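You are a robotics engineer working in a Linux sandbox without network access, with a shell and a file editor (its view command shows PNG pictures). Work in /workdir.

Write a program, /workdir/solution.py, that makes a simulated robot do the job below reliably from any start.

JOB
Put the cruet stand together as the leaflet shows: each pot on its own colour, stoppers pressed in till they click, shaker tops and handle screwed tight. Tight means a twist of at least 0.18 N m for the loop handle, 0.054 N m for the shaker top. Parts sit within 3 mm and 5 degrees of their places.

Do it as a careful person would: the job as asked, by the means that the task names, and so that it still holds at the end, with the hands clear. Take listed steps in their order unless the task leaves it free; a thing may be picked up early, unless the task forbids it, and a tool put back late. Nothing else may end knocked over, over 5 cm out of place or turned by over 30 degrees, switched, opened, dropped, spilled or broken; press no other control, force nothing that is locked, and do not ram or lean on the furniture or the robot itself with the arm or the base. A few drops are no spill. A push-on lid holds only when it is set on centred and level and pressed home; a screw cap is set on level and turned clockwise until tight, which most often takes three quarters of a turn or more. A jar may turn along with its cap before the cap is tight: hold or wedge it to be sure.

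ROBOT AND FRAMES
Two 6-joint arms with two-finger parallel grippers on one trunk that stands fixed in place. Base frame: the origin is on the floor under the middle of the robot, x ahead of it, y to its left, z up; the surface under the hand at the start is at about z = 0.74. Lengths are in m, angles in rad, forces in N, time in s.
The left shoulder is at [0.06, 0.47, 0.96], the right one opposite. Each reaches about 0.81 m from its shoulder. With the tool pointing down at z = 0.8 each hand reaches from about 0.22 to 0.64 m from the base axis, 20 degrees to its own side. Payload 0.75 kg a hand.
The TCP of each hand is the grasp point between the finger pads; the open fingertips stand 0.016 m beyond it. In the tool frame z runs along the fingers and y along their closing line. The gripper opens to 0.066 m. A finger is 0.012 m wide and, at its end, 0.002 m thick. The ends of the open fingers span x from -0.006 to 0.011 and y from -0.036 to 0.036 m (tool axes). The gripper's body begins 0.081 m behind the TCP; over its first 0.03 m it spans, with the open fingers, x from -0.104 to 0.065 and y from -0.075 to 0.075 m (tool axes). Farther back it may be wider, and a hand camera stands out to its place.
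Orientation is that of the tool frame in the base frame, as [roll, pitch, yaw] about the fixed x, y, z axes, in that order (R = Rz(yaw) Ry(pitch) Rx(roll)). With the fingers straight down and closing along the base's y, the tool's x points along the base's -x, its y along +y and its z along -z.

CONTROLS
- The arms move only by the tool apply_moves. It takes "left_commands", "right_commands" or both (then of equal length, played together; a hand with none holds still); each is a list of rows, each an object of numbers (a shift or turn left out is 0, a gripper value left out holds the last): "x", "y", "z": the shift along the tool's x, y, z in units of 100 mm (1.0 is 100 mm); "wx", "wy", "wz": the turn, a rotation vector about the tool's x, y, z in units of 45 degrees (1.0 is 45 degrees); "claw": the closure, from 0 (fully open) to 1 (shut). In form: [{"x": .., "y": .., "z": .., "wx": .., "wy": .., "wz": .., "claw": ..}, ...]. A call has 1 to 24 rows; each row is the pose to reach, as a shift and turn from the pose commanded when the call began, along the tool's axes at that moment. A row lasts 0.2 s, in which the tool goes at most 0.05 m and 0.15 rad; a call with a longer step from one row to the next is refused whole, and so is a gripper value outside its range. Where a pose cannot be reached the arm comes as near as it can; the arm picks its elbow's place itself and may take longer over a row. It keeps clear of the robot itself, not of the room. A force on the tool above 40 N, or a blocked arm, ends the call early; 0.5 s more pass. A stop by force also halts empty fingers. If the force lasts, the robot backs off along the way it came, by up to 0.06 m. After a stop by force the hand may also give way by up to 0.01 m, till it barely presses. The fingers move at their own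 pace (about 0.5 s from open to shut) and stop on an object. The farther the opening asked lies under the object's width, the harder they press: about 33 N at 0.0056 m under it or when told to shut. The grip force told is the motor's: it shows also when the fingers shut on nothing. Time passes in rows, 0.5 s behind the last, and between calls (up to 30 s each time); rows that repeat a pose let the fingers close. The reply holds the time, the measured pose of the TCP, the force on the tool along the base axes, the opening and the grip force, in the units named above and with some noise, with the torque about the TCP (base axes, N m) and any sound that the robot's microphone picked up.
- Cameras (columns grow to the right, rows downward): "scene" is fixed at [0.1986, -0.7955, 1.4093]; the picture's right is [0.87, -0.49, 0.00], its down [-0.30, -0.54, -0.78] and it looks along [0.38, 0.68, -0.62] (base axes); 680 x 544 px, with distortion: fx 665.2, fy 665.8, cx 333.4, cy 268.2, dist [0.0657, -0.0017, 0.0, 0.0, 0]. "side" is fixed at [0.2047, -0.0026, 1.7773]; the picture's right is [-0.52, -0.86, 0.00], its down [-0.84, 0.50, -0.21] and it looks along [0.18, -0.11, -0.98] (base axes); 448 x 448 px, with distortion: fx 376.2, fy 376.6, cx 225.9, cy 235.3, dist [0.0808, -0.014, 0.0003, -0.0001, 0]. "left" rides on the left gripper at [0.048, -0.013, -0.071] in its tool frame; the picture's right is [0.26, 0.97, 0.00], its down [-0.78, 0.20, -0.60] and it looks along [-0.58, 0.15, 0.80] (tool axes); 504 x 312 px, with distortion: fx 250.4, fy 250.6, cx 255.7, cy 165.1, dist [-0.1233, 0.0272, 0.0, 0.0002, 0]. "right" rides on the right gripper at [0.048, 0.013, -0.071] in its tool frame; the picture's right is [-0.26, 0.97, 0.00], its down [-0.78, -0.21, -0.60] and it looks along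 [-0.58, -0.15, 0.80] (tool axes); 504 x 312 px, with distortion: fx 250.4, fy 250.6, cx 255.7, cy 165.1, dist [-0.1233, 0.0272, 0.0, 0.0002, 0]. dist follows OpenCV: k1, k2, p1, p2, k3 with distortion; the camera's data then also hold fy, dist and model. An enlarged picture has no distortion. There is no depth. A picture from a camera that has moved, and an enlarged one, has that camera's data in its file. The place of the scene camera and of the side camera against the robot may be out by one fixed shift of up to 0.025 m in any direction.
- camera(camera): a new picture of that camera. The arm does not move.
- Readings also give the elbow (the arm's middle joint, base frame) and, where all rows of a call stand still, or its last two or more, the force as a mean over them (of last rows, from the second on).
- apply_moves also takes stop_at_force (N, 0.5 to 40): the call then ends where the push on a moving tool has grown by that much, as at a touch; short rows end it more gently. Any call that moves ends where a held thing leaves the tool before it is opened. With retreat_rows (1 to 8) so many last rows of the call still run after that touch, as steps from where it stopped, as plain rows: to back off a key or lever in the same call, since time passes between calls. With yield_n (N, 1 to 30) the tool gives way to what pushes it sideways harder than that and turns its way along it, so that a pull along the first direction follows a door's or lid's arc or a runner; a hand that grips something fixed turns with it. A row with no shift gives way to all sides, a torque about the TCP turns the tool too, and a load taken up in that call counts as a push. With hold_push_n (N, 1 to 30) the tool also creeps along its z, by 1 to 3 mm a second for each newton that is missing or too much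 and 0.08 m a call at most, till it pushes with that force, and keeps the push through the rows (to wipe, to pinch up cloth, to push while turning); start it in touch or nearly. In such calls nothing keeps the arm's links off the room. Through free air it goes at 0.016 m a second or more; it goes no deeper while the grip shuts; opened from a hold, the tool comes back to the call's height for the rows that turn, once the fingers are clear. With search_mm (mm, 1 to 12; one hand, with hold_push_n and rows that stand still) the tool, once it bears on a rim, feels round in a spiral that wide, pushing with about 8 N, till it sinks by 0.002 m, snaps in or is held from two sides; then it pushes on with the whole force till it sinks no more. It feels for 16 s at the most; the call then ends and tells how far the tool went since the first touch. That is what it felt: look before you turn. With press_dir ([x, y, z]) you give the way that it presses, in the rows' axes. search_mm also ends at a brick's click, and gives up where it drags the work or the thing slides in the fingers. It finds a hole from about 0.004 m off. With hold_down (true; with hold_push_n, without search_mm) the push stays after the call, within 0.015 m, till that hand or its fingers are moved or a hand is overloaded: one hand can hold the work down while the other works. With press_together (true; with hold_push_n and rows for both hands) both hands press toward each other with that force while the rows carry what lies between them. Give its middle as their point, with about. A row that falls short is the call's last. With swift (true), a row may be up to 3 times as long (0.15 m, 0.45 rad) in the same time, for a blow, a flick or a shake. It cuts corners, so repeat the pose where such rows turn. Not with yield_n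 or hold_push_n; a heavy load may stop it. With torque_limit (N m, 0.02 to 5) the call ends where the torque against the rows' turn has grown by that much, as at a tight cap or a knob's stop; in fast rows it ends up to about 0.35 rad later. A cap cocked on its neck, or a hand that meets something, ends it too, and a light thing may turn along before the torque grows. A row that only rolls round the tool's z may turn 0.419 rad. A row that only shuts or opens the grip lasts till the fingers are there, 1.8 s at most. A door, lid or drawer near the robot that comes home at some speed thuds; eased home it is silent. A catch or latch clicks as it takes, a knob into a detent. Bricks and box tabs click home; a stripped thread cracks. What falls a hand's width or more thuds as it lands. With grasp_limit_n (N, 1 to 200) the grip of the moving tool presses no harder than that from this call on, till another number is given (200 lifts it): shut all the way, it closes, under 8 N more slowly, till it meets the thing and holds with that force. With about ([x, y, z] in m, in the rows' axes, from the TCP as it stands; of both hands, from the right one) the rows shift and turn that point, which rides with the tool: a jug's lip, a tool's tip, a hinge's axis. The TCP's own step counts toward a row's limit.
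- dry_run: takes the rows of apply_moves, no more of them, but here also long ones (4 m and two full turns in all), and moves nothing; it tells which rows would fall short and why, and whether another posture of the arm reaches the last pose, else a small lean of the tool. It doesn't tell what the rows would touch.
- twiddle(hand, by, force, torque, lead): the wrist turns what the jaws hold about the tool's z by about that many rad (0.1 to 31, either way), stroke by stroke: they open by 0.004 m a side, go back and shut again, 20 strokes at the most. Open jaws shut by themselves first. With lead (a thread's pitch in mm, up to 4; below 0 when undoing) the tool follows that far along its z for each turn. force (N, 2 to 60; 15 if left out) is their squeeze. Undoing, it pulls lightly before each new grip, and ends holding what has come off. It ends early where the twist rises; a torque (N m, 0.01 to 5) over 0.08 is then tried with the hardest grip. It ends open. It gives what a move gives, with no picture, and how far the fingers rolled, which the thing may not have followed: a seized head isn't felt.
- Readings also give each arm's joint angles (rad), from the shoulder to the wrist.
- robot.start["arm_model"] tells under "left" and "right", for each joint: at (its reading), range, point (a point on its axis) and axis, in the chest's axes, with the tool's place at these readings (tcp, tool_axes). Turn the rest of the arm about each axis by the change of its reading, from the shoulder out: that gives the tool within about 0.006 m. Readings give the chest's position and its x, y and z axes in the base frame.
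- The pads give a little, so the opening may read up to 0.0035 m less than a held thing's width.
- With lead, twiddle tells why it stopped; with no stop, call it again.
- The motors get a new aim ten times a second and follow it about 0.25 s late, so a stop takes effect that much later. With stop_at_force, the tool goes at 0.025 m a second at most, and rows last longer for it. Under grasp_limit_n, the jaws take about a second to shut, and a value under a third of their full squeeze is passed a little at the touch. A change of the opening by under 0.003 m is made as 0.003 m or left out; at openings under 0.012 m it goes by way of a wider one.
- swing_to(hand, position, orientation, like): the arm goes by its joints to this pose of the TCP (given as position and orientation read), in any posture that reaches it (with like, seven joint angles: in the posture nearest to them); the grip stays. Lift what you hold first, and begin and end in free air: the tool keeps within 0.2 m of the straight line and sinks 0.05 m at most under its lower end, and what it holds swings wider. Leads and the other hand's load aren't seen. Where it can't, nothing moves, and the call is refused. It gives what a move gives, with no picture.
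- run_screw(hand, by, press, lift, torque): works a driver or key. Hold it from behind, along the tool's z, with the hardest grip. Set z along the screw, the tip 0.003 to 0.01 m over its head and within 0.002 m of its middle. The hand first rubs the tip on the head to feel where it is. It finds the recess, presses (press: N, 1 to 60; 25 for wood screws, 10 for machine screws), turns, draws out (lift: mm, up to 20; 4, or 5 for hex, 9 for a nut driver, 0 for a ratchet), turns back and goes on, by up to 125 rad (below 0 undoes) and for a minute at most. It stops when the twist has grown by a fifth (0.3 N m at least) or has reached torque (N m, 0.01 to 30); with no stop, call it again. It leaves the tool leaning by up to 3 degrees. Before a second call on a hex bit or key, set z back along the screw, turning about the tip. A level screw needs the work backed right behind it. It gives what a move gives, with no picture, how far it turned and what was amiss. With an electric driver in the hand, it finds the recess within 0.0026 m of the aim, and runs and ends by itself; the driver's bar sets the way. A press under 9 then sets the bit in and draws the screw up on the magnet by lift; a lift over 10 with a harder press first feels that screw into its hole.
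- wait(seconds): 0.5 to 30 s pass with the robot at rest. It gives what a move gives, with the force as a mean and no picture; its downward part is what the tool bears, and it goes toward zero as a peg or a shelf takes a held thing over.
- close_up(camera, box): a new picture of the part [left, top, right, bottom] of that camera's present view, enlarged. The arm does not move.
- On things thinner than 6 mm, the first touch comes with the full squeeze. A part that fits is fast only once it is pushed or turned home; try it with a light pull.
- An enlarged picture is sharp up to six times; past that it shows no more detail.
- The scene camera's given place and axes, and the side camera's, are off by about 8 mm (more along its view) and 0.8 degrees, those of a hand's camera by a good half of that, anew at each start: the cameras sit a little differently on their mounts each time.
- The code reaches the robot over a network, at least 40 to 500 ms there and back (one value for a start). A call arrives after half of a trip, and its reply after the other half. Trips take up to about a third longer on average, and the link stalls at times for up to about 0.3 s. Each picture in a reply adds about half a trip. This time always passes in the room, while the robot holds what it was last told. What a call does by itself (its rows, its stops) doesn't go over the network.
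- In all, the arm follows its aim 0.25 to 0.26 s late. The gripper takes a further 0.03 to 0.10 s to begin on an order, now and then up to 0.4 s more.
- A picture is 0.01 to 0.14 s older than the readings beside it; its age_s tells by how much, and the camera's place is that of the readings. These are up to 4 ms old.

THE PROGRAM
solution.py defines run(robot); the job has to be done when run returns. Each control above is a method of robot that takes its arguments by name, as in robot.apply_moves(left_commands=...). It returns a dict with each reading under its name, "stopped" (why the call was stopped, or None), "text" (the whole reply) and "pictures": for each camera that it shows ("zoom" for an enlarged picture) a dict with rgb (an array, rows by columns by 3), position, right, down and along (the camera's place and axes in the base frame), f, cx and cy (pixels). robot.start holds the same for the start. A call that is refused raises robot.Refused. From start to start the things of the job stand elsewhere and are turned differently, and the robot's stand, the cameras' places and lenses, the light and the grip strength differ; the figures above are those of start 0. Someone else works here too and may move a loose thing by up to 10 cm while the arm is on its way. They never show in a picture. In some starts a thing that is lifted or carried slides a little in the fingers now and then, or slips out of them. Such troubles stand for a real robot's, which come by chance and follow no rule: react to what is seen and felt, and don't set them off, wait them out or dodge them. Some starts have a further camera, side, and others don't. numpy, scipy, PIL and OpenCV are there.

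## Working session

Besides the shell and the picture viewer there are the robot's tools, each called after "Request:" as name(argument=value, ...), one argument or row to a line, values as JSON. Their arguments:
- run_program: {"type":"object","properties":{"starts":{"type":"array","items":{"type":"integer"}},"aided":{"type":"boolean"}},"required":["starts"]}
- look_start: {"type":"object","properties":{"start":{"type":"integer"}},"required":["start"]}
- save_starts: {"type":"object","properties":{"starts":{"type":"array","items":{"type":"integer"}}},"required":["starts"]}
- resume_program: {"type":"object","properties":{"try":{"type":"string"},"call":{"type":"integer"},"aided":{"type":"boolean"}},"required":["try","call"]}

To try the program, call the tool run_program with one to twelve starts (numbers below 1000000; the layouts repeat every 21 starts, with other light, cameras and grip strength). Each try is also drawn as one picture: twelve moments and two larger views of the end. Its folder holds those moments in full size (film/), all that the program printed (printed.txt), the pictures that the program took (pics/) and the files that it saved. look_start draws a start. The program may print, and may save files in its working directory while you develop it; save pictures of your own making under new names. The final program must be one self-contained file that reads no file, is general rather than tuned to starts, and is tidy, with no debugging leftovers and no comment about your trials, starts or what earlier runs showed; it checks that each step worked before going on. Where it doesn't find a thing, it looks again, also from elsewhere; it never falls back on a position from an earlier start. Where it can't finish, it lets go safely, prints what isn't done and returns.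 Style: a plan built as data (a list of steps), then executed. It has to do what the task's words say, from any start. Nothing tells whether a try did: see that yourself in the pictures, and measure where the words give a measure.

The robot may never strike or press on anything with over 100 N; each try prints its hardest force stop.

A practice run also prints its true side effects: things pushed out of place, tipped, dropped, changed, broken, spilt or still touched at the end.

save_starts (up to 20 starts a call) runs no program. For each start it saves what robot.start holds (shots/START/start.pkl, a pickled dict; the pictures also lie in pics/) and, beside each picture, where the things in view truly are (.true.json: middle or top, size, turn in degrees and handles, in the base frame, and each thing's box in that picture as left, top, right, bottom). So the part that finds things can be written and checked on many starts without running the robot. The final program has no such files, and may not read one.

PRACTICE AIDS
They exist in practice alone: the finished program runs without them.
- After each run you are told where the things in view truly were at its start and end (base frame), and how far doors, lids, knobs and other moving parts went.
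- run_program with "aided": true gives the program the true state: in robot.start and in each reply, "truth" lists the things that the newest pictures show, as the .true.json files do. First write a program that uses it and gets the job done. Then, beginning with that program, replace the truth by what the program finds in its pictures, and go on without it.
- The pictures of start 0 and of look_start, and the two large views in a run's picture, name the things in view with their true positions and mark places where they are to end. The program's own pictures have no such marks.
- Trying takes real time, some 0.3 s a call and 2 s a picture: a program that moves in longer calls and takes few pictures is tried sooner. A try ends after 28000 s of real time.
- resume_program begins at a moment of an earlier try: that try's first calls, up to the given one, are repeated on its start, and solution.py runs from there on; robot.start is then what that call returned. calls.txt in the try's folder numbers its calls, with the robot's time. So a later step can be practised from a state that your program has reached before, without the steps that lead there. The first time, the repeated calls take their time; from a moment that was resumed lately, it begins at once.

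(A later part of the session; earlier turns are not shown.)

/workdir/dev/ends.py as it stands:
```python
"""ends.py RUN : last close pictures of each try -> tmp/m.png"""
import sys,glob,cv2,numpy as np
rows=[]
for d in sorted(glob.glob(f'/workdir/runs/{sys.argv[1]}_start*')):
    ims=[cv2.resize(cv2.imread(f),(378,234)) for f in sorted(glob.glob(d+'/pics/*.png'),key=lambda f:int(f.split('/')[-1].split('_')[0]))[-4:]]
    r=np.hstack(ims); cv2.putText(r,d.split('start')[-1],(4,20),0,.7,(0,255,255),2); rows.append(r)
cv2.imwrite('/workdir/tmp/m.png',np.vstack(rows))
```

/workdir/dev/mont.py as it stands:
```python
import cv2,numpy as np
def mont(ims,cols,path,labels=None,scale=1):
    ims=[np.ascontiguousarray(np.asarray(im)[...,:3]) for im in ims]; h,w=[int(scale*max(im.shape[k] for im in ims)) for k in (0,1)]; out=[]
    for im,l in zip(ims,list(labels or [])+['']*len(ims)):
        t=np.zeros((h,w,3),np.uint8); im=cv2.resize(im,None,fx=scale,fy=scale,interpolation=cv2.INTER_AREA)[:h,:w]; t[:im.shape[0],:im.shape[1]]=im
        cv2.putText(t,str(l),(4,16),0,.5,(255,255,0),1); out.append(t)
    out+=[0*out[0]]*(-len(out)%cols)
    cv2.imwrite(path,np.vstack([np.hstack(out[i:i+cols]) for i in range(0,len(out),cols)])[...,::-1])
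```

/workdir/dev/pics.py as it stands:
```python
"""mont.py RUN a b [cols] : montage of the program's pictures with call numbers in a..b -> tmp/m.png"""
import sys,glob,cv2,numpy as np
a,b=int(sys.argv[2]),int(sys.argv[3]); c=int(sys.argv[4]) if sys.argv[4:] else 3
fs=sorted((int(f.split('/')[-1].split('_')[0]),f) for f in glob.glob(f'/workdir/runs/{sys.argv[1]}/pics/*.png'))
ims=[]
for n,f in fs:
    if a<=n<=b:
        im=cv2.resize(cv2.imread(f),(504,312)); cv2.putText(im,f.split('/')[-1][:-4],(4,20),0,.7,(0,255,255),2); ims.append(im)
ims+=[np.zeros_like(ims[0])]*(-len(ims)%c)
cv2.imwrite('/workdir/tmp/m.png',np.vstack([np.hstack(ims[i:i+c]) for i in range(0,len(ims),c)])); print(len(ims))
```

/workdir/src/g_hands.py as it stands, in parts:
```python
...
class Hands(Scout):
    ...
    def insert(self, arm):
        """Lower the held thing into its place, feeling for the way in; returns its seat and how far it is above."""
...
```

View /workdir/tmp/ends43.png

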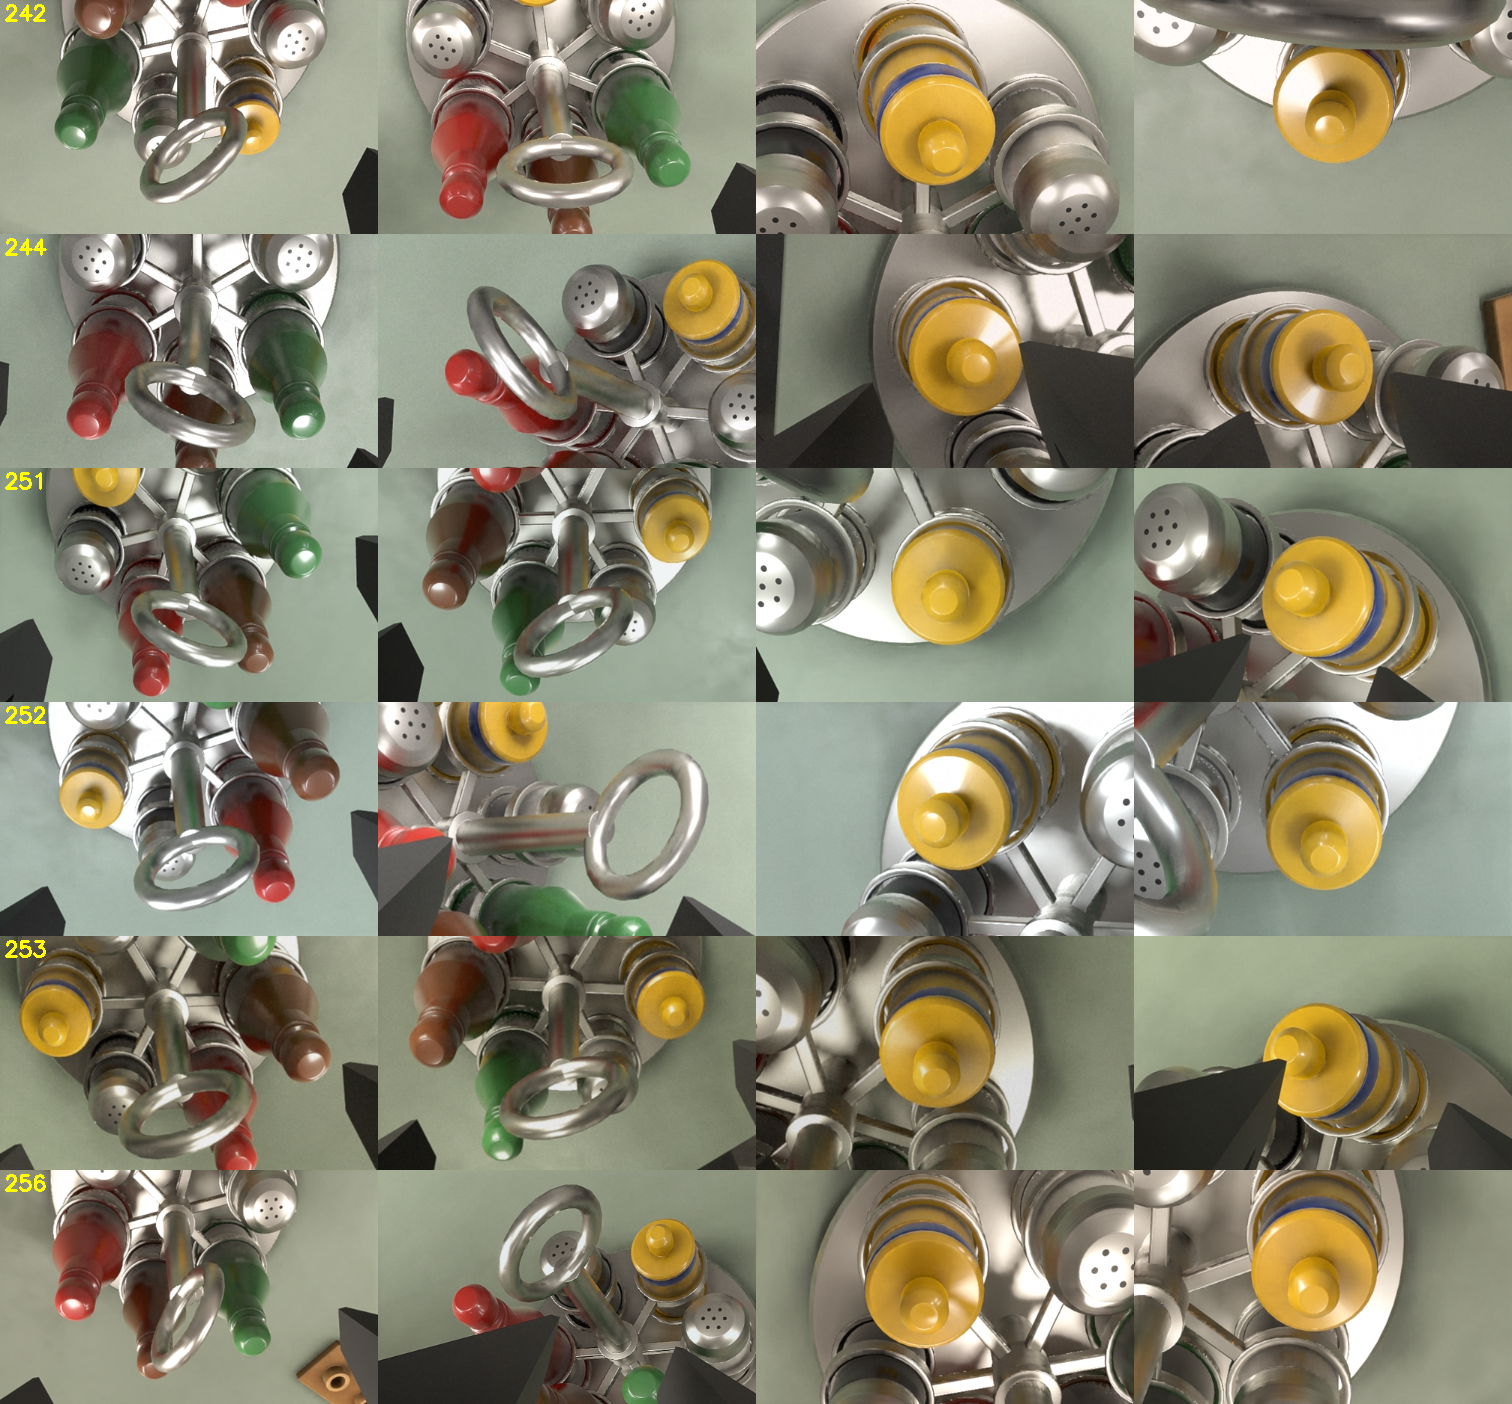

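View /workdir/tmp/m.png

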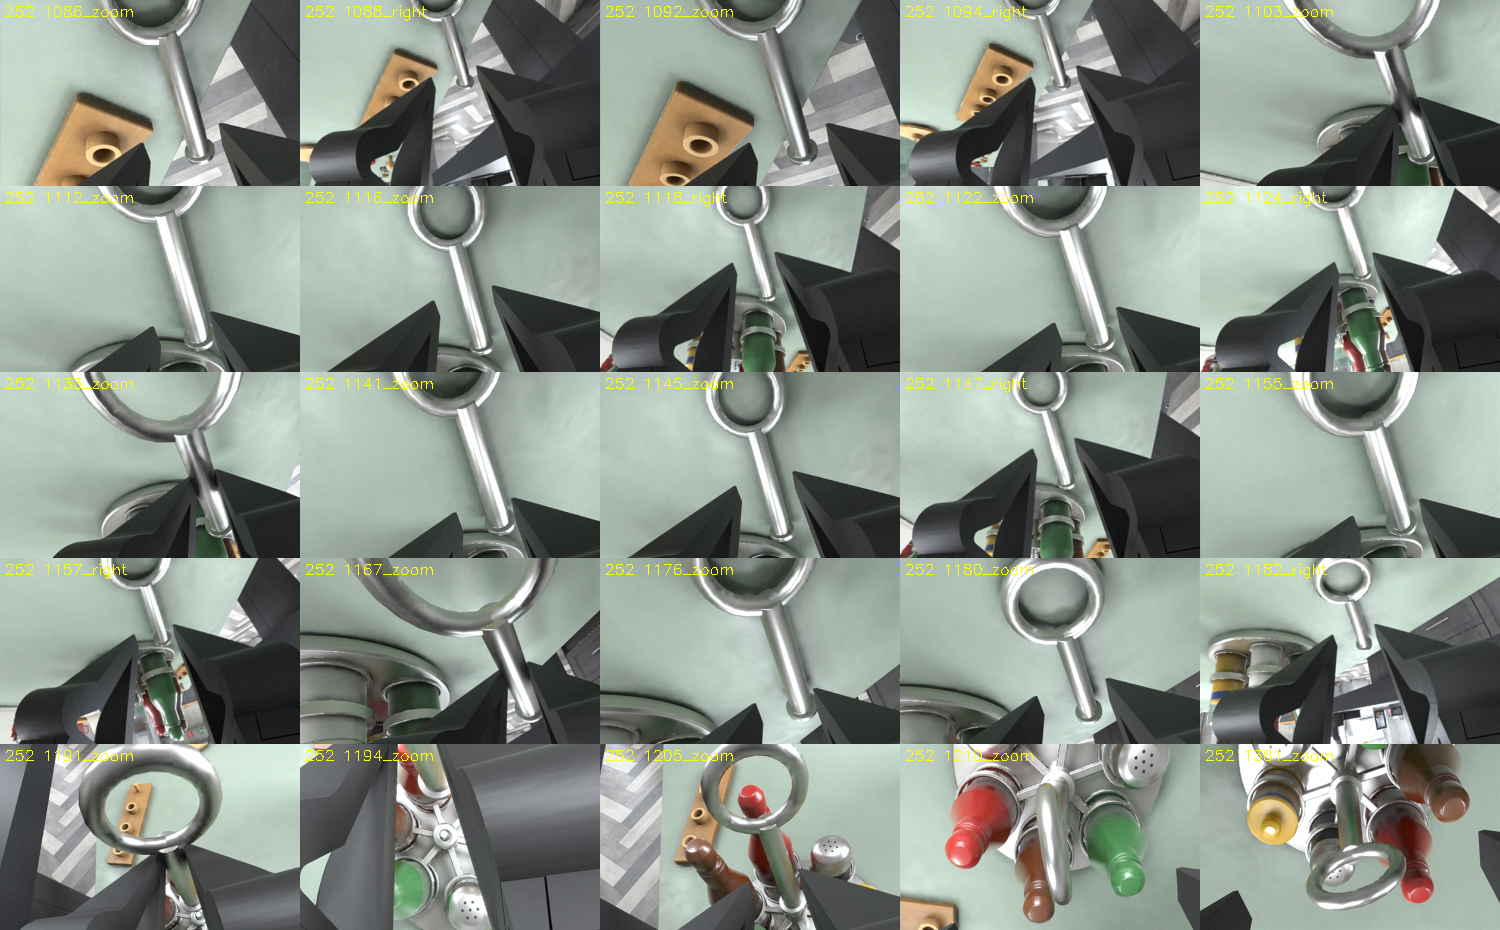

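Request:
run_program(
  starts=[260,261,262,264,266,268],
)

```text
start 260: the program ran to its end; ended at 769 s after 426 calls; force stops 0; side effects: none; picture: runs/044_start260/film.png
truly, at the start (base frame, m): cruet base middle [0.586, 0.0, 0.777], turned -21.0 degrees; spacer collar middle [0.397, -0.167, 0.755], turned -126.0 degrees; ring gallery middle [0.559, 0.221, 0.75], turned 1.0 degrees; oil cruet middle [0.354, -0.033, 0.794], turned -146.0 degrees; vinegar cruet middle [0.719, -0.308, 0.794], turned -65.0 degrees; sauce cruet middle [0.638, -0.158, 0.794], turned 10.0 degrees; salt shaker middle [0.474, -0.181, 0.77], turned 119.0 degrees; mustard crock middle [0.403, -0.229, 0.766], turned -36.0 degrees; mustard liner middle [0.329, -0.131, 0.765], turned 17.0 degrees; mustard lid middle [0.545, -0.314, 0.753], turned 125.0 degrees; pepper shaker middle [0.574, -0.197, 0.77], turned -26.0 degrees; loop handle middle [0.302, 0.111, 0.747], turned 138.0 degrees; oil stopper middle [0.396, 0.323, 0.75], turned 90.0 degrees; vinegar stopper middle [0.432, 0.321, 0.75], turned 153.0 degrees; sauce stopper middle [0.382, 0.064, 0.753], turned -125.0 degrees; shaker top middle [0.318, 0.192, 0.75], turned -53.0 degrees
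truly, at the end (base frame, m): cruet base middle [0.454, -0.111, 0.777], turned -34.0 degrees; spacer collar middle [0.454, -0.111, 0.767], turned 111.0 degrees; ring gallery middle [0.454, -0.11, 0.792], turned -34.0 degrees; oil cruet middle [0.429, -0.06, 0.806], turned -162.0 degrees; vinegar cruet middle [0.729, -0.201, 0.761], turned 179.0 degrees; sauce cruet middle [0.638, -0.158, 0.794], turned 11.0 degrees; salt shaker middle [0.334, -0.207, 0.77], turned 129.0 degrees; mustard crock middle [0.403, -0.229, 0.766], turned -36.0 degrees; mustard liner middle [0.329, -0.131, 0.765], turned 17.0 degrees; mustard lid middle [0.545, -0.314, 0.753], turned 125.0 degrees; pepper shaker middle [0.574, -0.197, 0.77], turned -26.0 degrees; loop handle middle [0.302, 0.111, 0.747], turned 138.0 degrees; oil stopper middle [0.396, 0.323, 0.75], turned 90.0 degrees; vinegar stopper middle [0.432, 0.321, 0.75], turned 153.0 degrees; sauce stopper middle [0.382, 0.064, 0.753], turned -125.0 degrees; shaker top middle [0.318, 0.192, 0.75], turned -53.0 degrees
At "fit vinegar cruet": the vinegar cruet is not where it was expected.
At "fit vinegar cruet": no hand can take the vinegar cruet and move it as it has to be moved.
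At "fit vinegar cruet": no hand can take the vinegar cruet and move it as it has to be moved.
At "fit vinegar cruet": no hand can take the vinegar cruet and move it as it has to be moved.
At "fit vinegar cruet": no hand can take the vinegar cruet and move it as it has to be moved.
At "fit vinegar cruet": no hand can take the vinegar cruet and move it as it has to be moved.
At "fit vinegar cruet": no hand can take the vinegar cruet and move it as it has to be moved.
Stopped, because no hand can take the vinegar cruet and move it as it has to be moved. Not done: fit vinegar cruet, fit sauce cruet, fit oil stopper, click oil stopper, fit vinegar stopper, click vinegar stopper, fit sauce stopper, click sauce stopper, fit salt shaker, fit pepper shaker, fit first top, screw first top, fit second top, screw second top, fit crock, fit liner, fit lid, fit handle, screw handle, check lid.

start 261: the program ran to its end; ended at 2389 s after 1802 calls; force stops 0; side effects: none; picture: runs/044_start261/film.png
truly, at the start (base frame, m): cruet base middle [0.624, 0.101, 0.777], turned 1.0 degrees; spacer collar middle [0.503, -0.175, 0.755], turned -135.0 degrees; ring gallery middle [0.598, 0.305, 0.75], turned 81.0 degrees; oil cruet middle [0.489, 0.117, 0.794], turned -53.0 degrees; vinegar cruet middle [0.381, -0.215, 0.794], turned 152.0 degrees; sauce cruet middle [0.398, -0.123, 0.794], turned -15.0 degrees; salt shaker middle [0.559, -0.137, 0.77], turned -137.0 degrees; mustard crock middle [0.533, -0.072, 0.766], turned 74.0 degrees; mustard liner middle [0.611, -0.059, 0.765], turned -154.0 degrees; mustard lid middle [0.408, -0.029, 0.753], turned -36.0 degrees; pepper shaker middle [0.679, -0.071, 0.77], turned -109.0 degrees; loop handle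 middle [0.391, 0.161, 0.755], turned 22.0 degrees; oil stopper middle [0.469, 0.024, 0.75], turned -149.0 degrees; vinegar stopper middle [0.382, 0.079, 0.75], turned 133.0 degrees; sauce stopper middle [0.391, 0.416, 0.75], turned -93.0 degrees; shaker top middle [0.33, 0.2, 0.75], turned -143.0 degrees
truly, at the end (base frame, m): cruet base middle [0.421, -0.113, 0.777], turned 74.0 degrees; spacer collar middle [0.421, -0.114, 0.767], turned -7.0 degrees; ring gallery middle [0.419, -0.113, 0.792], turned 74.0 degrees; oil cruet middle [0.381, -0.152, 0.806], turned -140.0 degrees; vinegar cruet middle [0.367, -0.098, 0.806], turned -172.0 degrees; sauce cruet middle [0.407, -0.059, 0.806], turned 0.0 degrees; salt shaker middle [0.434, -0.167, 0.782], turned -169.0 degrees; mustard crock middle [0.475, -0.129, 0.778], turned -118.0 degrees; mustard liner middle [0.474, -0.129, 0.787], turned -120.0 degrees; mustard lid middle [0.474, -0.128, 0.819], turned 159.0 degrees; pepper shaker middle [0.461, -0.074, 0.782], turned -151.0 degrees; loop handle middle [0.421, -0.113, 0.874], turned 57.0 degrees; oil stopper middle [0.381, -0.152, 0.867], turned -81.0 degrees; vinegar stopper middle [0.367, -0.098, 0.867], turned 79.0 degrees; sauce stopper middle [0.407, -0.059, 0.867], turned 98.0 degrees; shaker top middle [0.461, -0.074, 0.814], turned 135.0 degrees
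At "fit gallery": the gallery cannot be set down the way it is held.
At "fit gallery": the base is not where it was expected.
The cruet stand is put together.

start 262: the program ran to its end; ended at 2052 s after 1214 calls; force stops 0; side effects: none; picture: runs/044_start262/film.png
truly, at the start (base frame, m): cruet base middle [0.48, -0.086, 0.777], turned -91.0 degrees; spacer collar middle [0.439, 0.182, 0.755], turned -123.0 degrees; ring gallery middle [0.581, 0.12, 0.75], turned -86.0 degrees; oil cruet middle [0.615, -0.04, 0.794], turned 62.0 degrees; vinegar cruet middle [0.628, -0.301, 0.794], turned -107.0 degrees; sauce cruet middle [0.686, -0.367, 0.794], turned 76.0 degrees; salt shaker middle [0.378, -0.324, 0.77], turned -164.0 degrees; mustard crock middle [0.341, -0.394, 0.766], turned -25.0 degrees; mustard liner middle [0.348, -0.109, 0.765], turned 20.0 degrees; mustard lid middle [0.638, -0.132, 0.753], turned -169.0 degrees; pepper shaker middle [0.485, -0.335, 0.77], turned 48.0 degrees; loop handle middle [0.329, 0.293, 0.748], turned 179.0 degrees; oil stopper middle [0.484, 0.233, 0.75], turned -100.0 degrees; vinegar stopper middle [0.292, 0.171, 0.75], turned 162.0 degrees; sauce stopper middle [0.366, -0.221, 0.75], turned 168.0 degrees; shaker top middle [0.441, -0.235, 0.75], turned 165.0 degrees
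truly, at the end (base frame, m): cruet base middle [0.411, -0.08, 0.777], turned -102.0 degrees; spacer collar middle [0.411, -0.08, 0.767], turned -115.0 degrees; ring gallery middle [0.413, -0.08, 0.792], turned -102.0 degrees; oil cruet middle [0.448, -0.038, 0.806], turned 125.0 degrees; vinegar cruet middle [0.465, -0.091, 0.806], turned -83.0 degrees; sauce cruet middle [0.429, -0.133, 0.806], turned 75.0 degrees; salt shaker middle [0.394, -0.027, 0.782], turned 82.0 degrees; mustard crock middle [0.357, -0.068, 0.778], turned 158.0 degrees; mustard liner middle [0.357, -0.067, 0.787], turned 29.0 degrees; mustard lid middle [0.357, -0.067, 0.819], turned 116.0 degrees; pepper shaker middle [0.374, -0.123, 0.782], turned -80.0 degrees; loop handle middle [0.411, -0.08, 0.874], turned 47.0 degrees; oil stopper middle [0.448, -0.038, 0.867], turned 167.0 degrees; sauce stopper middle [0.429, -0.133, 0.867], turned 163.0 degrees; shaker top middle [0.394, -0.027, 0.814], turned -131.0 degrees; shaker top middle [0.374, -0.123, 0.814], turned 165.0 degrees
At "fit crock": the crock is not where it was expected.
The cruet stand is put together.

start 264: the program ran to its end; ended at 1822 s after 1239 calls; force stops 0; side effects: none; picture: runs/044_start264/film.png
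truly, at the start (base frame, m): cruet base middle [0.503, -0.057, 0.777], turned 16.0 degrees; spacer collar middle [0.335, -0.02, 0.755], turned -65.0 degrees; ring gallery middle [0.583, 0.156, 0.75], turned 104.0 degrees; oil cruet middle [0.749, -0.333, 0.794], turned -67.0 degrees; vinegar cruet middle [0.314, -0.299, 0.794], turned -165.0 degrees; sauce cruet middle [0.486, -0.21, 0.794], turned 117.0 degrees; salt shaker middle [0.335, -0.222, 0.77], turned -113.0 degrees; mustard crock middle [0.537, -0.381, 0.766], turned -129.0 degrees; mustard liner middle [0.682, -0.265, 0.765], turned 1.0 degrees; mustard lid middle [0.409, -0.37, 0.753], turned -170.0 degrees; pepper shaker middle [0.354, -0.109, 0.77], turned -113.0 degrees; loop handle middle [0.447, 0.09, 0.748], turned 40.0 degrees; oil stopper middle [0.336, 0.293, 0.75], turned 139.0 degrees; vinegar stopper middle [0.279, 0.022, 0.75], turned -109.0 degrees; sauce stopper middle [0.414, -0.222, 0.75], turned -150.0 degrees; shaker top middle [0.561, -0.249, 0.75], turned 107.0 degrees
truly, at the end (base frame, m): cruet base middle [0.435, -0.092, 0.777], turned 32.0 degrees; spacer collar middle [0.434, -0.092, 0.767], turned -83.0 degrees; ring gallery middle [0.434, -0.091, 0.792], turned 33.0 degrees; oil cruet middle [0.378, -0.094, 0.806], turned 11.0 degrees; vinegar cruet middle [0.405, -0.044, 0.806], turned -26.0 degrees; sauce cruet middle [0.461, -0.043, 0.806], turned 121.0 degrees; salt shaker middle [0.409, -0.142, 0.782], turned -123.0 degrees; mustard crock middle [0.464, -0.139, 0.778], turned -116.0 degrees; mustard liner middle [0.464, -0.138, 0.787], turned 65.0 degrees; mustard lid middle [0.464, -0.138, 0.819], turned -155.0 degrees; pepper shaker middle [0.49, -0.09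, 0.782], turned -44.0 degrees; loop handle middle [0.434, -0.092, 0.874], turned 27.0 degrees; oil stopper middle [0.378, -0.094, 0.867], turned 97.0 degrees; vinegar stopper middle [0.405, -0.044, 0.867], turned -171.0 degrees; sauce stopper middle [0.461, -0.043, 0.867], turned -68.0 degrees; shaker top middle [0.409, -0.142, 0.814], turned -104.0 degrees
The cruet stand is put together.

start 266: the program ran to its end; ended at 1681 s after 1263 calls; force stops 0; side effects: none; picture: runs/044_start266/film.png
truly, at the start (base frame, m): cruet base middle [0.536, -0.04, 0.777], turned -93.0 degrees; spacer collar middle [0.385, -0.033, 0.755], turned -13.0 degrees; ring gallery middle [0.599, 0.166, 0.75], turned 74.0 degrees; oil cruet middle [0.666, -0.237, 0.794], turned -67.0 degrees; vinegar cruet middle [0.676, -0.072, 0.794], turned -161.0 degrees; sauce cruet middle [0.511, -0.275, 0.794], turned 166.0 degrees; salt shaker middle [0.571, -0.175, 0.77], turned -1.0 degrees; mustard crock middle [0.334, -0.305, 0.766], turned 43.0 degrees; mustard liner middle [0.338, -0.125, 0.765], turned -172.0 degrees; mustard lid middle [0.745, -0.31, 0.753], turned -93.0 degrees; pepper shaker middle [0.445, -0.269, 0.77], turned 0.0 degrees; loop handle middle [0.346, 0.096, 0.753], turned -91.0 degrees; oil stopper middle [0.299, 0.184, 0.75], turned -120.0 degrees; vinegar stopper middle [0.41, 0.015, 0.75], turned -28.0 degrees; sauce stopper middle [0.401, -0.089, 0.75], turned 161.0 degrees; shaker top middle [0.332, -0.241, 0.75], turned 87.0 degrees
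truly, at the end (base frame, m): cruet base middle [0.393, -0.046, 0.777], turned -108.0 degrees; spacer collar middle [0.392, -0.046, 0.767], turned -11.0 degrees; ring gallery middle [0.394, -0.045, 0.792], turned -109.0 degrees; oil cruet middle [0.434, -0.007, 0.806], turned -47.0 degrees; vinegar cruet middle [0.446, -0.062, 0.806], turned -92.0 degrees; sauce cruet middle [0.404, -0.1, 0.806], turned -173.0 degrees; salt shaker middle [0.381, 0.01, 0.782], turned -112.0 degrees; mustard crock middle [0.34, -0.027, 0.778], turned 72.0 degrees; mustard liner middle [0.34, -0.026, 0.787], turned -177.0 degrees; mustard lid middle [0.34, -0.026, 0.819], turned -134.0 degrees; pepper shaker middle [0.351, -0.082, 0.782], turned 115.0 degrees; loop handle middle [0.393, -0.045, 0.874], turned 62.0 degrees; oil stopper middle [0.434, -0.007, 0.867], turned 138.0 degrees; vinegar stopper middle [0.446, -0.062, 0.867], turned -102.0 degrees; sauce stopper middle [0.404, -0.1, 0.867], turned 88.0 degrees; shaker top middle [0.351, -0.082, 0.814], turned 71.0 degrees
At "station base": the sauce stopper is not where it was expected.
The cruet stand is put together.

start 268: the program ran to its end; ended at 1782 s after 1409 calls; force stops 0; side effects: none; picture: runs/044_start268/film.png
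truly, at the start (base frame, m): cruet base middle [0.604, 0.118, 0.777], turned 88.0 degrees; spacer collar middle [0.407, 0.144, 0.755], turned 105.0 degrees; ring gallery middle [0.619, 0.351, 0.75], turned -91.0 degrees; oil cruet middle [0.409, -0.101, 0.794], turned -56.0 degrees; vinegar cruet middle [0.582, -0.16, 0.794], turned -157.0 degrees; sauce cruet middle [0.486, -0.046, 0.794], turned -142.0 degrees; salt shaker middle [0.336, -0.004, 0.77], turned -29.0 degrees; mustard crock middle [0.425, 0.027, 0.766], turned -29.0 degrees; mustard liner middle [0.655, -0.099, 0.765], turned 27.0 degrees; mustard lid middle [0.276, 0.122, 0.753], turned 80.0 degrees; pepper shaker middle [0.385, -0.177, 0.77], turned -155.0 degrees; loop handle middle [0.299, 0.355, 0.748], turned 151.0 degrees; oil stopper middle [0.451, 0.127, 0.75], turned 164.0 degrees; vinegar stopper middle [0.466, 0.307, 0.75], turned 115.0 degrees; sauce stopper middle [0.396, 0.325, 0.75], turned 159.0 degrees; shaker top middle [0.305, -0.072, 0.75], turned -120.0 degrees
truly, at the end (base frame, m): cruet base middle [0.503, 0.201, 0.777], turned 132.0 degrees; spacer collar middle [0.504, 0.2, 0.767], turned 68.0 degrees; ring gallery middle [0.502, 0.199, 0.792], turned 132.0 degrees; oil cruet middle [0.515, 0.146, 0.806], turned 36.0 degrees; vinegar cruet middle [0.462, 0.163, 0.806], turned -103.0 degrees; sauce cruet middle [0.45, 0.218, 0.806], turned -167.0 degrees; salt shaker middle [0.556, 0.183, 0.782], turned -153.0 degrees; mustard crock middle [0.544, 0.237, 0.778], turned -8.0 degrees; mustard liner middle [0.545, 0.237, 0.787], turned 88.0 degrees; mustard lid middle [0.545, 0.237, 0.819], turned 106.0 degrees; pepper shaker middle [0.492, 0.254, 0.784], turned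 110.0 degrees; loop handle middle [0.503, 0.2, 0.874], turned 90.0 degrees; oil stopper middle [0.515, 0.146, 0.867], turned 173.0 degrees; vinegar stopper middle [0.462, 0.163, 0.867], turned -164.0 degrees; sauce stopper middle [0.45, 0.218, 0.867], turned 79.0 degrees; shaker top middle [0.492, 0.258, 0.816], turned -45.0 degrees
At "fit handle": the handle is not where it was expected.
The cruet stand is put together.
```

```bash
cd /workdir; python3 dev/ends.py 044; cp tmp/m.png tmp/ends44.png; ls runs/044_start268/pics | grep png | sed 's/.png//' | sort -n | tail -52 | tr '\n' ' '; echo;  ls runs/044_start260/pics | grep png | sed 's/.png//' | sort -n | tail -22 | tr '\n' ' '; python3 - <<'EOF'
import glob,cv2,numpy as np
rows=[]
for s in (268,):
    fs=sorted(glob.glob(f'/workdir/runs/044_start{s}/pics/*.png'),key=lambda f:int(f.split('/')[-1].split('_')[0]))[-50:]
    ims=[]
    for f in fs:
        im=cv2.resize(cv2.imread(f),(260,161)); cv2.putText(im,f.split('/')[-1][:-4],(4,16),0,.5,(0,255,255),1); ims.append(im)
    ims+=[ims[0]*0]*(-len(ims)%6)
    rows+=[np.hstack(ims[i:i+6]) for i in range(0,len(ims),6)]
cv2.imwrite('/workdir/tmp/m.png',np.vstack(rows))
EOF
```

```text
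945_zoom 959_zoom 965_zoom 967_right 978_zoom 986_zoom 991_zoom 993_left 1005_zoom 1007_zoom 1024_zoom 1028_zoom 1030_left 1039_zoom 1042_zoom 1054_zoom 1058_zoom 1060_left 1070_zoom 1073_zoom 1109_zoom 1112_zoom 1147_zoom 1150_zoom 1188_zoom 1190_zoom 1209_zoom 1212_zoom 1216_zoom 1223_zoom 1226_zoom 1230_zoom 1232_left 1235_zoom 1237_left 1240_zoom 1242_left 1245_zoom 1247_left 1251_zoom 1254_zoom 1258_zoom 1260_left 1268_zoom 1271_zoom 1273_zoom 1287_zoom 1292_zoom 1454_zoom 1459_zoom 1464_zoom 1467_zoom 
324_zoom 331_zoom 333_left 344_zoom 346_zoom 361_zoom 366_zoom 370_zoom 375_zoom 377_right 389_zoom 393_zoom 395_right 404_zoom 407_zoom 419_zoom 423_zoom 425_right 440_zoom 442_right 446_zoom 448_right 
```

View /workdir/tmp/m.png

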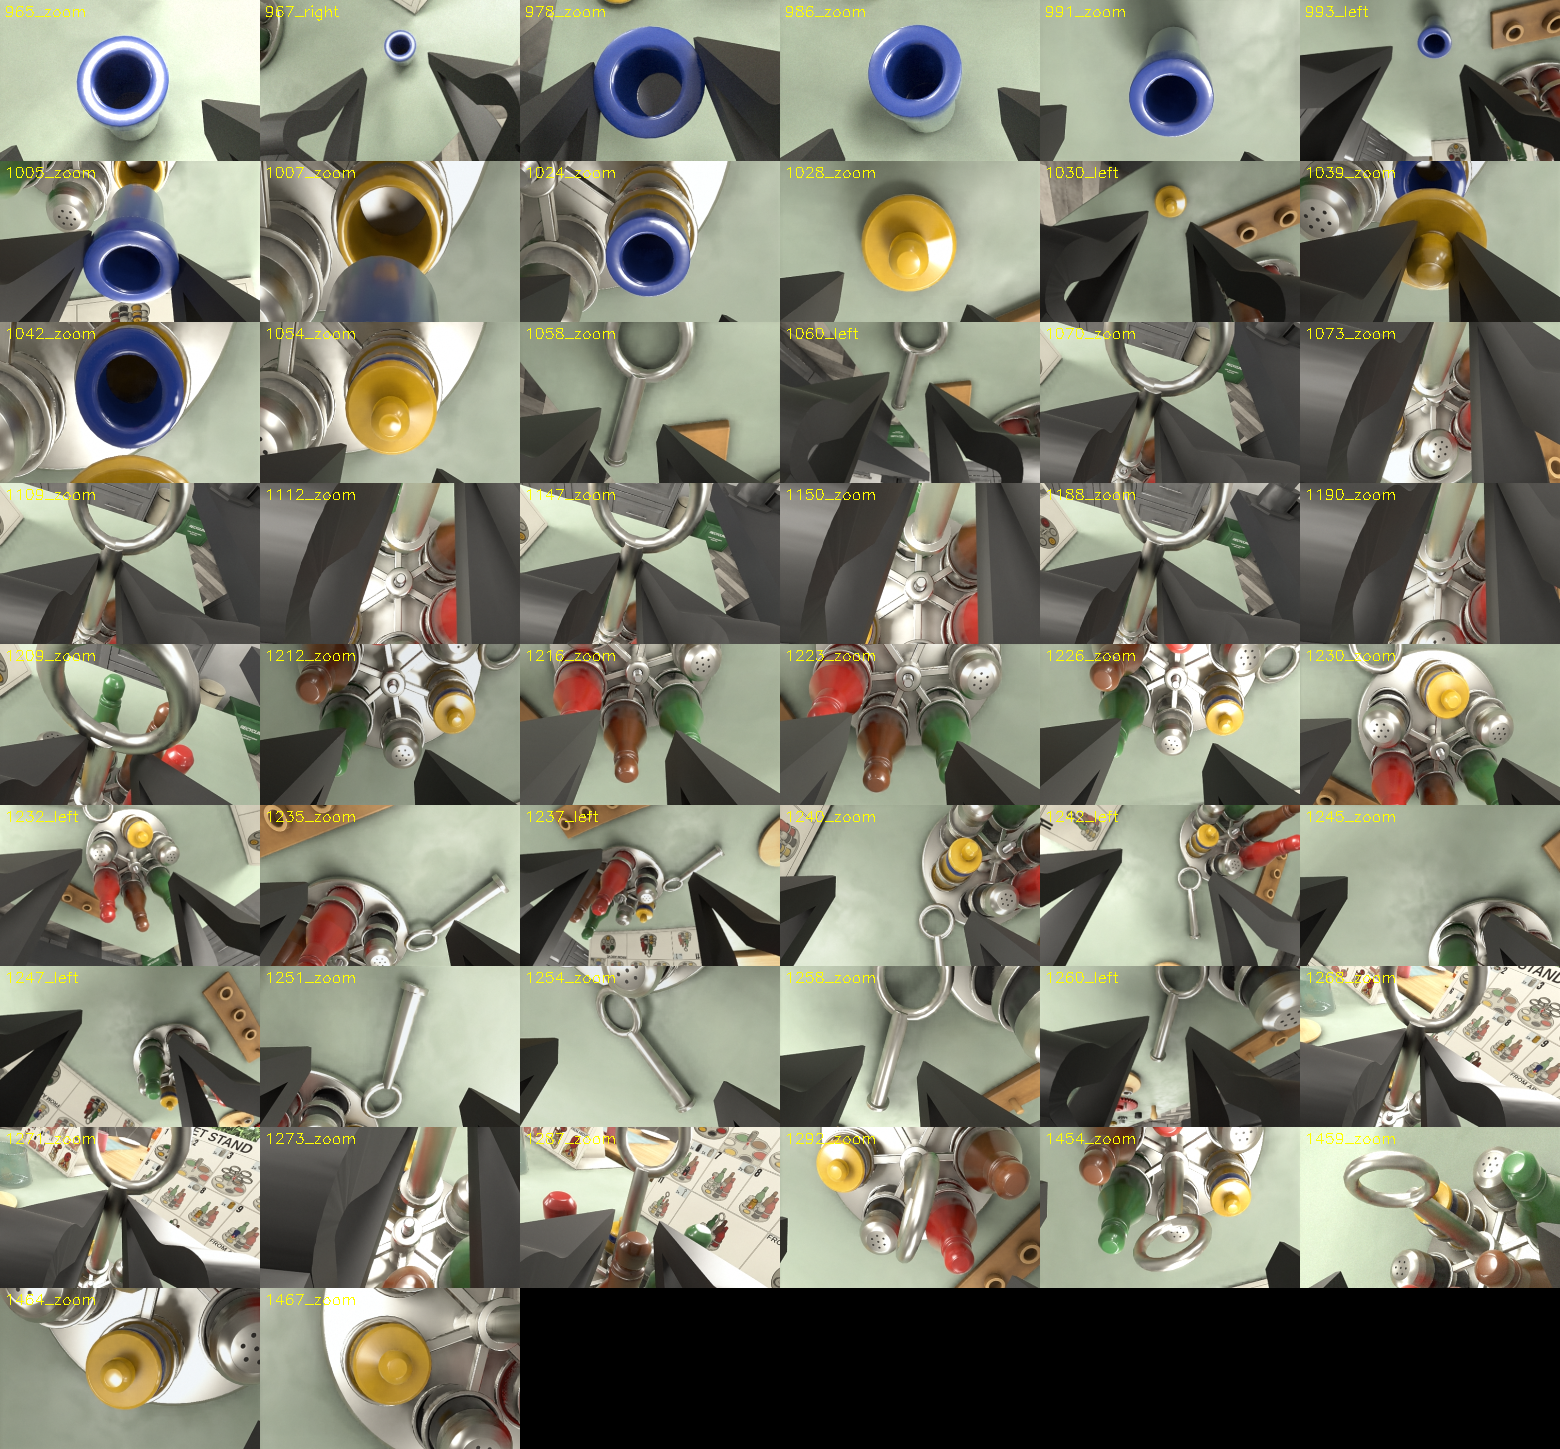

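```bash
cd /workdir; ls runs/044_start268/pics | grep png | sed 's/.png//' | sort -n | awk -F_ '$1>740 && $1<965' | tr '\n' ' '; cat > dev/pick.py <<'EOF'
"""pick.py RUN cols n n n ... : chosen program pictures -> tmp/m.png"""
import sys,glob,cv2; sys.path.insert(0,'/workdir/dev'); from mont import mont
fs=[glob.glob(f'/workdir/runs/{sys.argv[1]}/pics/{int(n):03d}_*.png')[0] for n in sys.argv[3:]]
mont([cv2.imread(f)[...,::-1] for f in fs],int(sys.argv[2]),'/workdir/tmp/m.png',sys.argv[3:])
EOF
python3 dev/pick.py 044_start260 3 423 425 440 442 446 448; cp tmp/m.png tmp/m260.png; tail -22 runs/044_start260/calls.txt | awk '{printf "%s:%.1f%s ", $1, $2-p, ($4=="apply_moves"?"":substr($4,1,1)); p=$2}'; echo; sed -n 385,412p runs/044_start260/calls.txt | awk '{printf "%s:%.1f%s ", $1, $2-p, ($4=="apply_moves"?"":substr($4,1,1)); p=$2}'; python3 dev/pics.py 044_start268 860 945
```

```text
771_zoom 775_zoom 780_zoom 782_left 792_zoom 795_zoom 808_zoom 813_zoom 922_zoom 925_zoom 929_zoom 931_left 942_zoom 945_zoom 959_zoom 405:741.2 406:1.5 407:1.1 408:1.1 409:1.0 410:1.6 411:1.0 412:1.0 413:1.1 414:1.5 415:1.1 416:1.0 417:1.1 418:1.6 419:1.0 420:1.0 421:1.1 422:1.6 423:1.0 424:1.0 425:1.1 426:3.8 
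385:706.6 386:1.1 387:1.0 388:1.2 389:1.3 390:1.4 391:2.1 392:1.3w 393:0.3c 394:1.5w 395:0.3c 396:5.9 397:3.0 398:1.3w 399:0.3c 400:1.5w 401:0.3c 402:7.7 403:1.0 404:1.0 405:1.1 406:1.5 407:1.1 408:1.1 409:1.0 410:1.6 411:1.0 412:1.0 6
```

View /workdir/tmp/m.png

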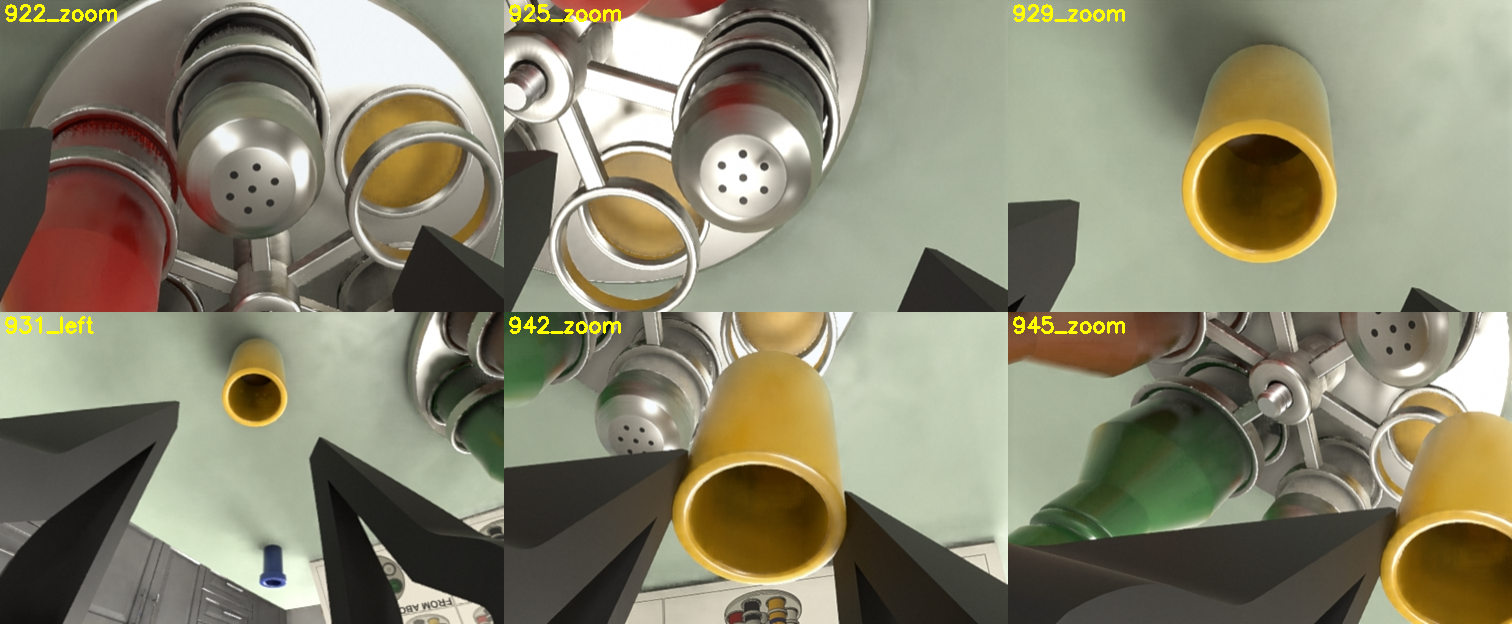

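View /workdir/tmp/m260.png

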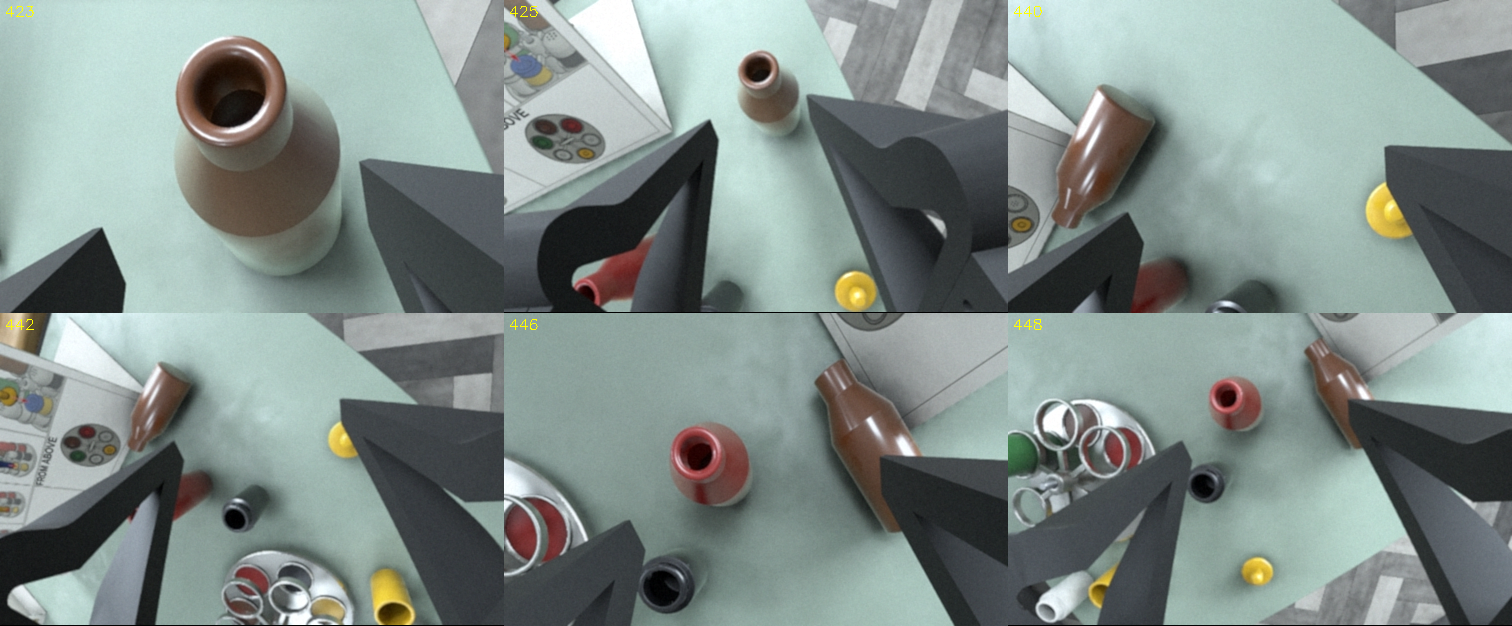

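```bash
cd /workdir; python3 dev/pick.py 044_start268 3 1070 1073 1112 1150 1190 1209 1230 1240 1258 1292 1459 1467
```

```text
(no output)
```

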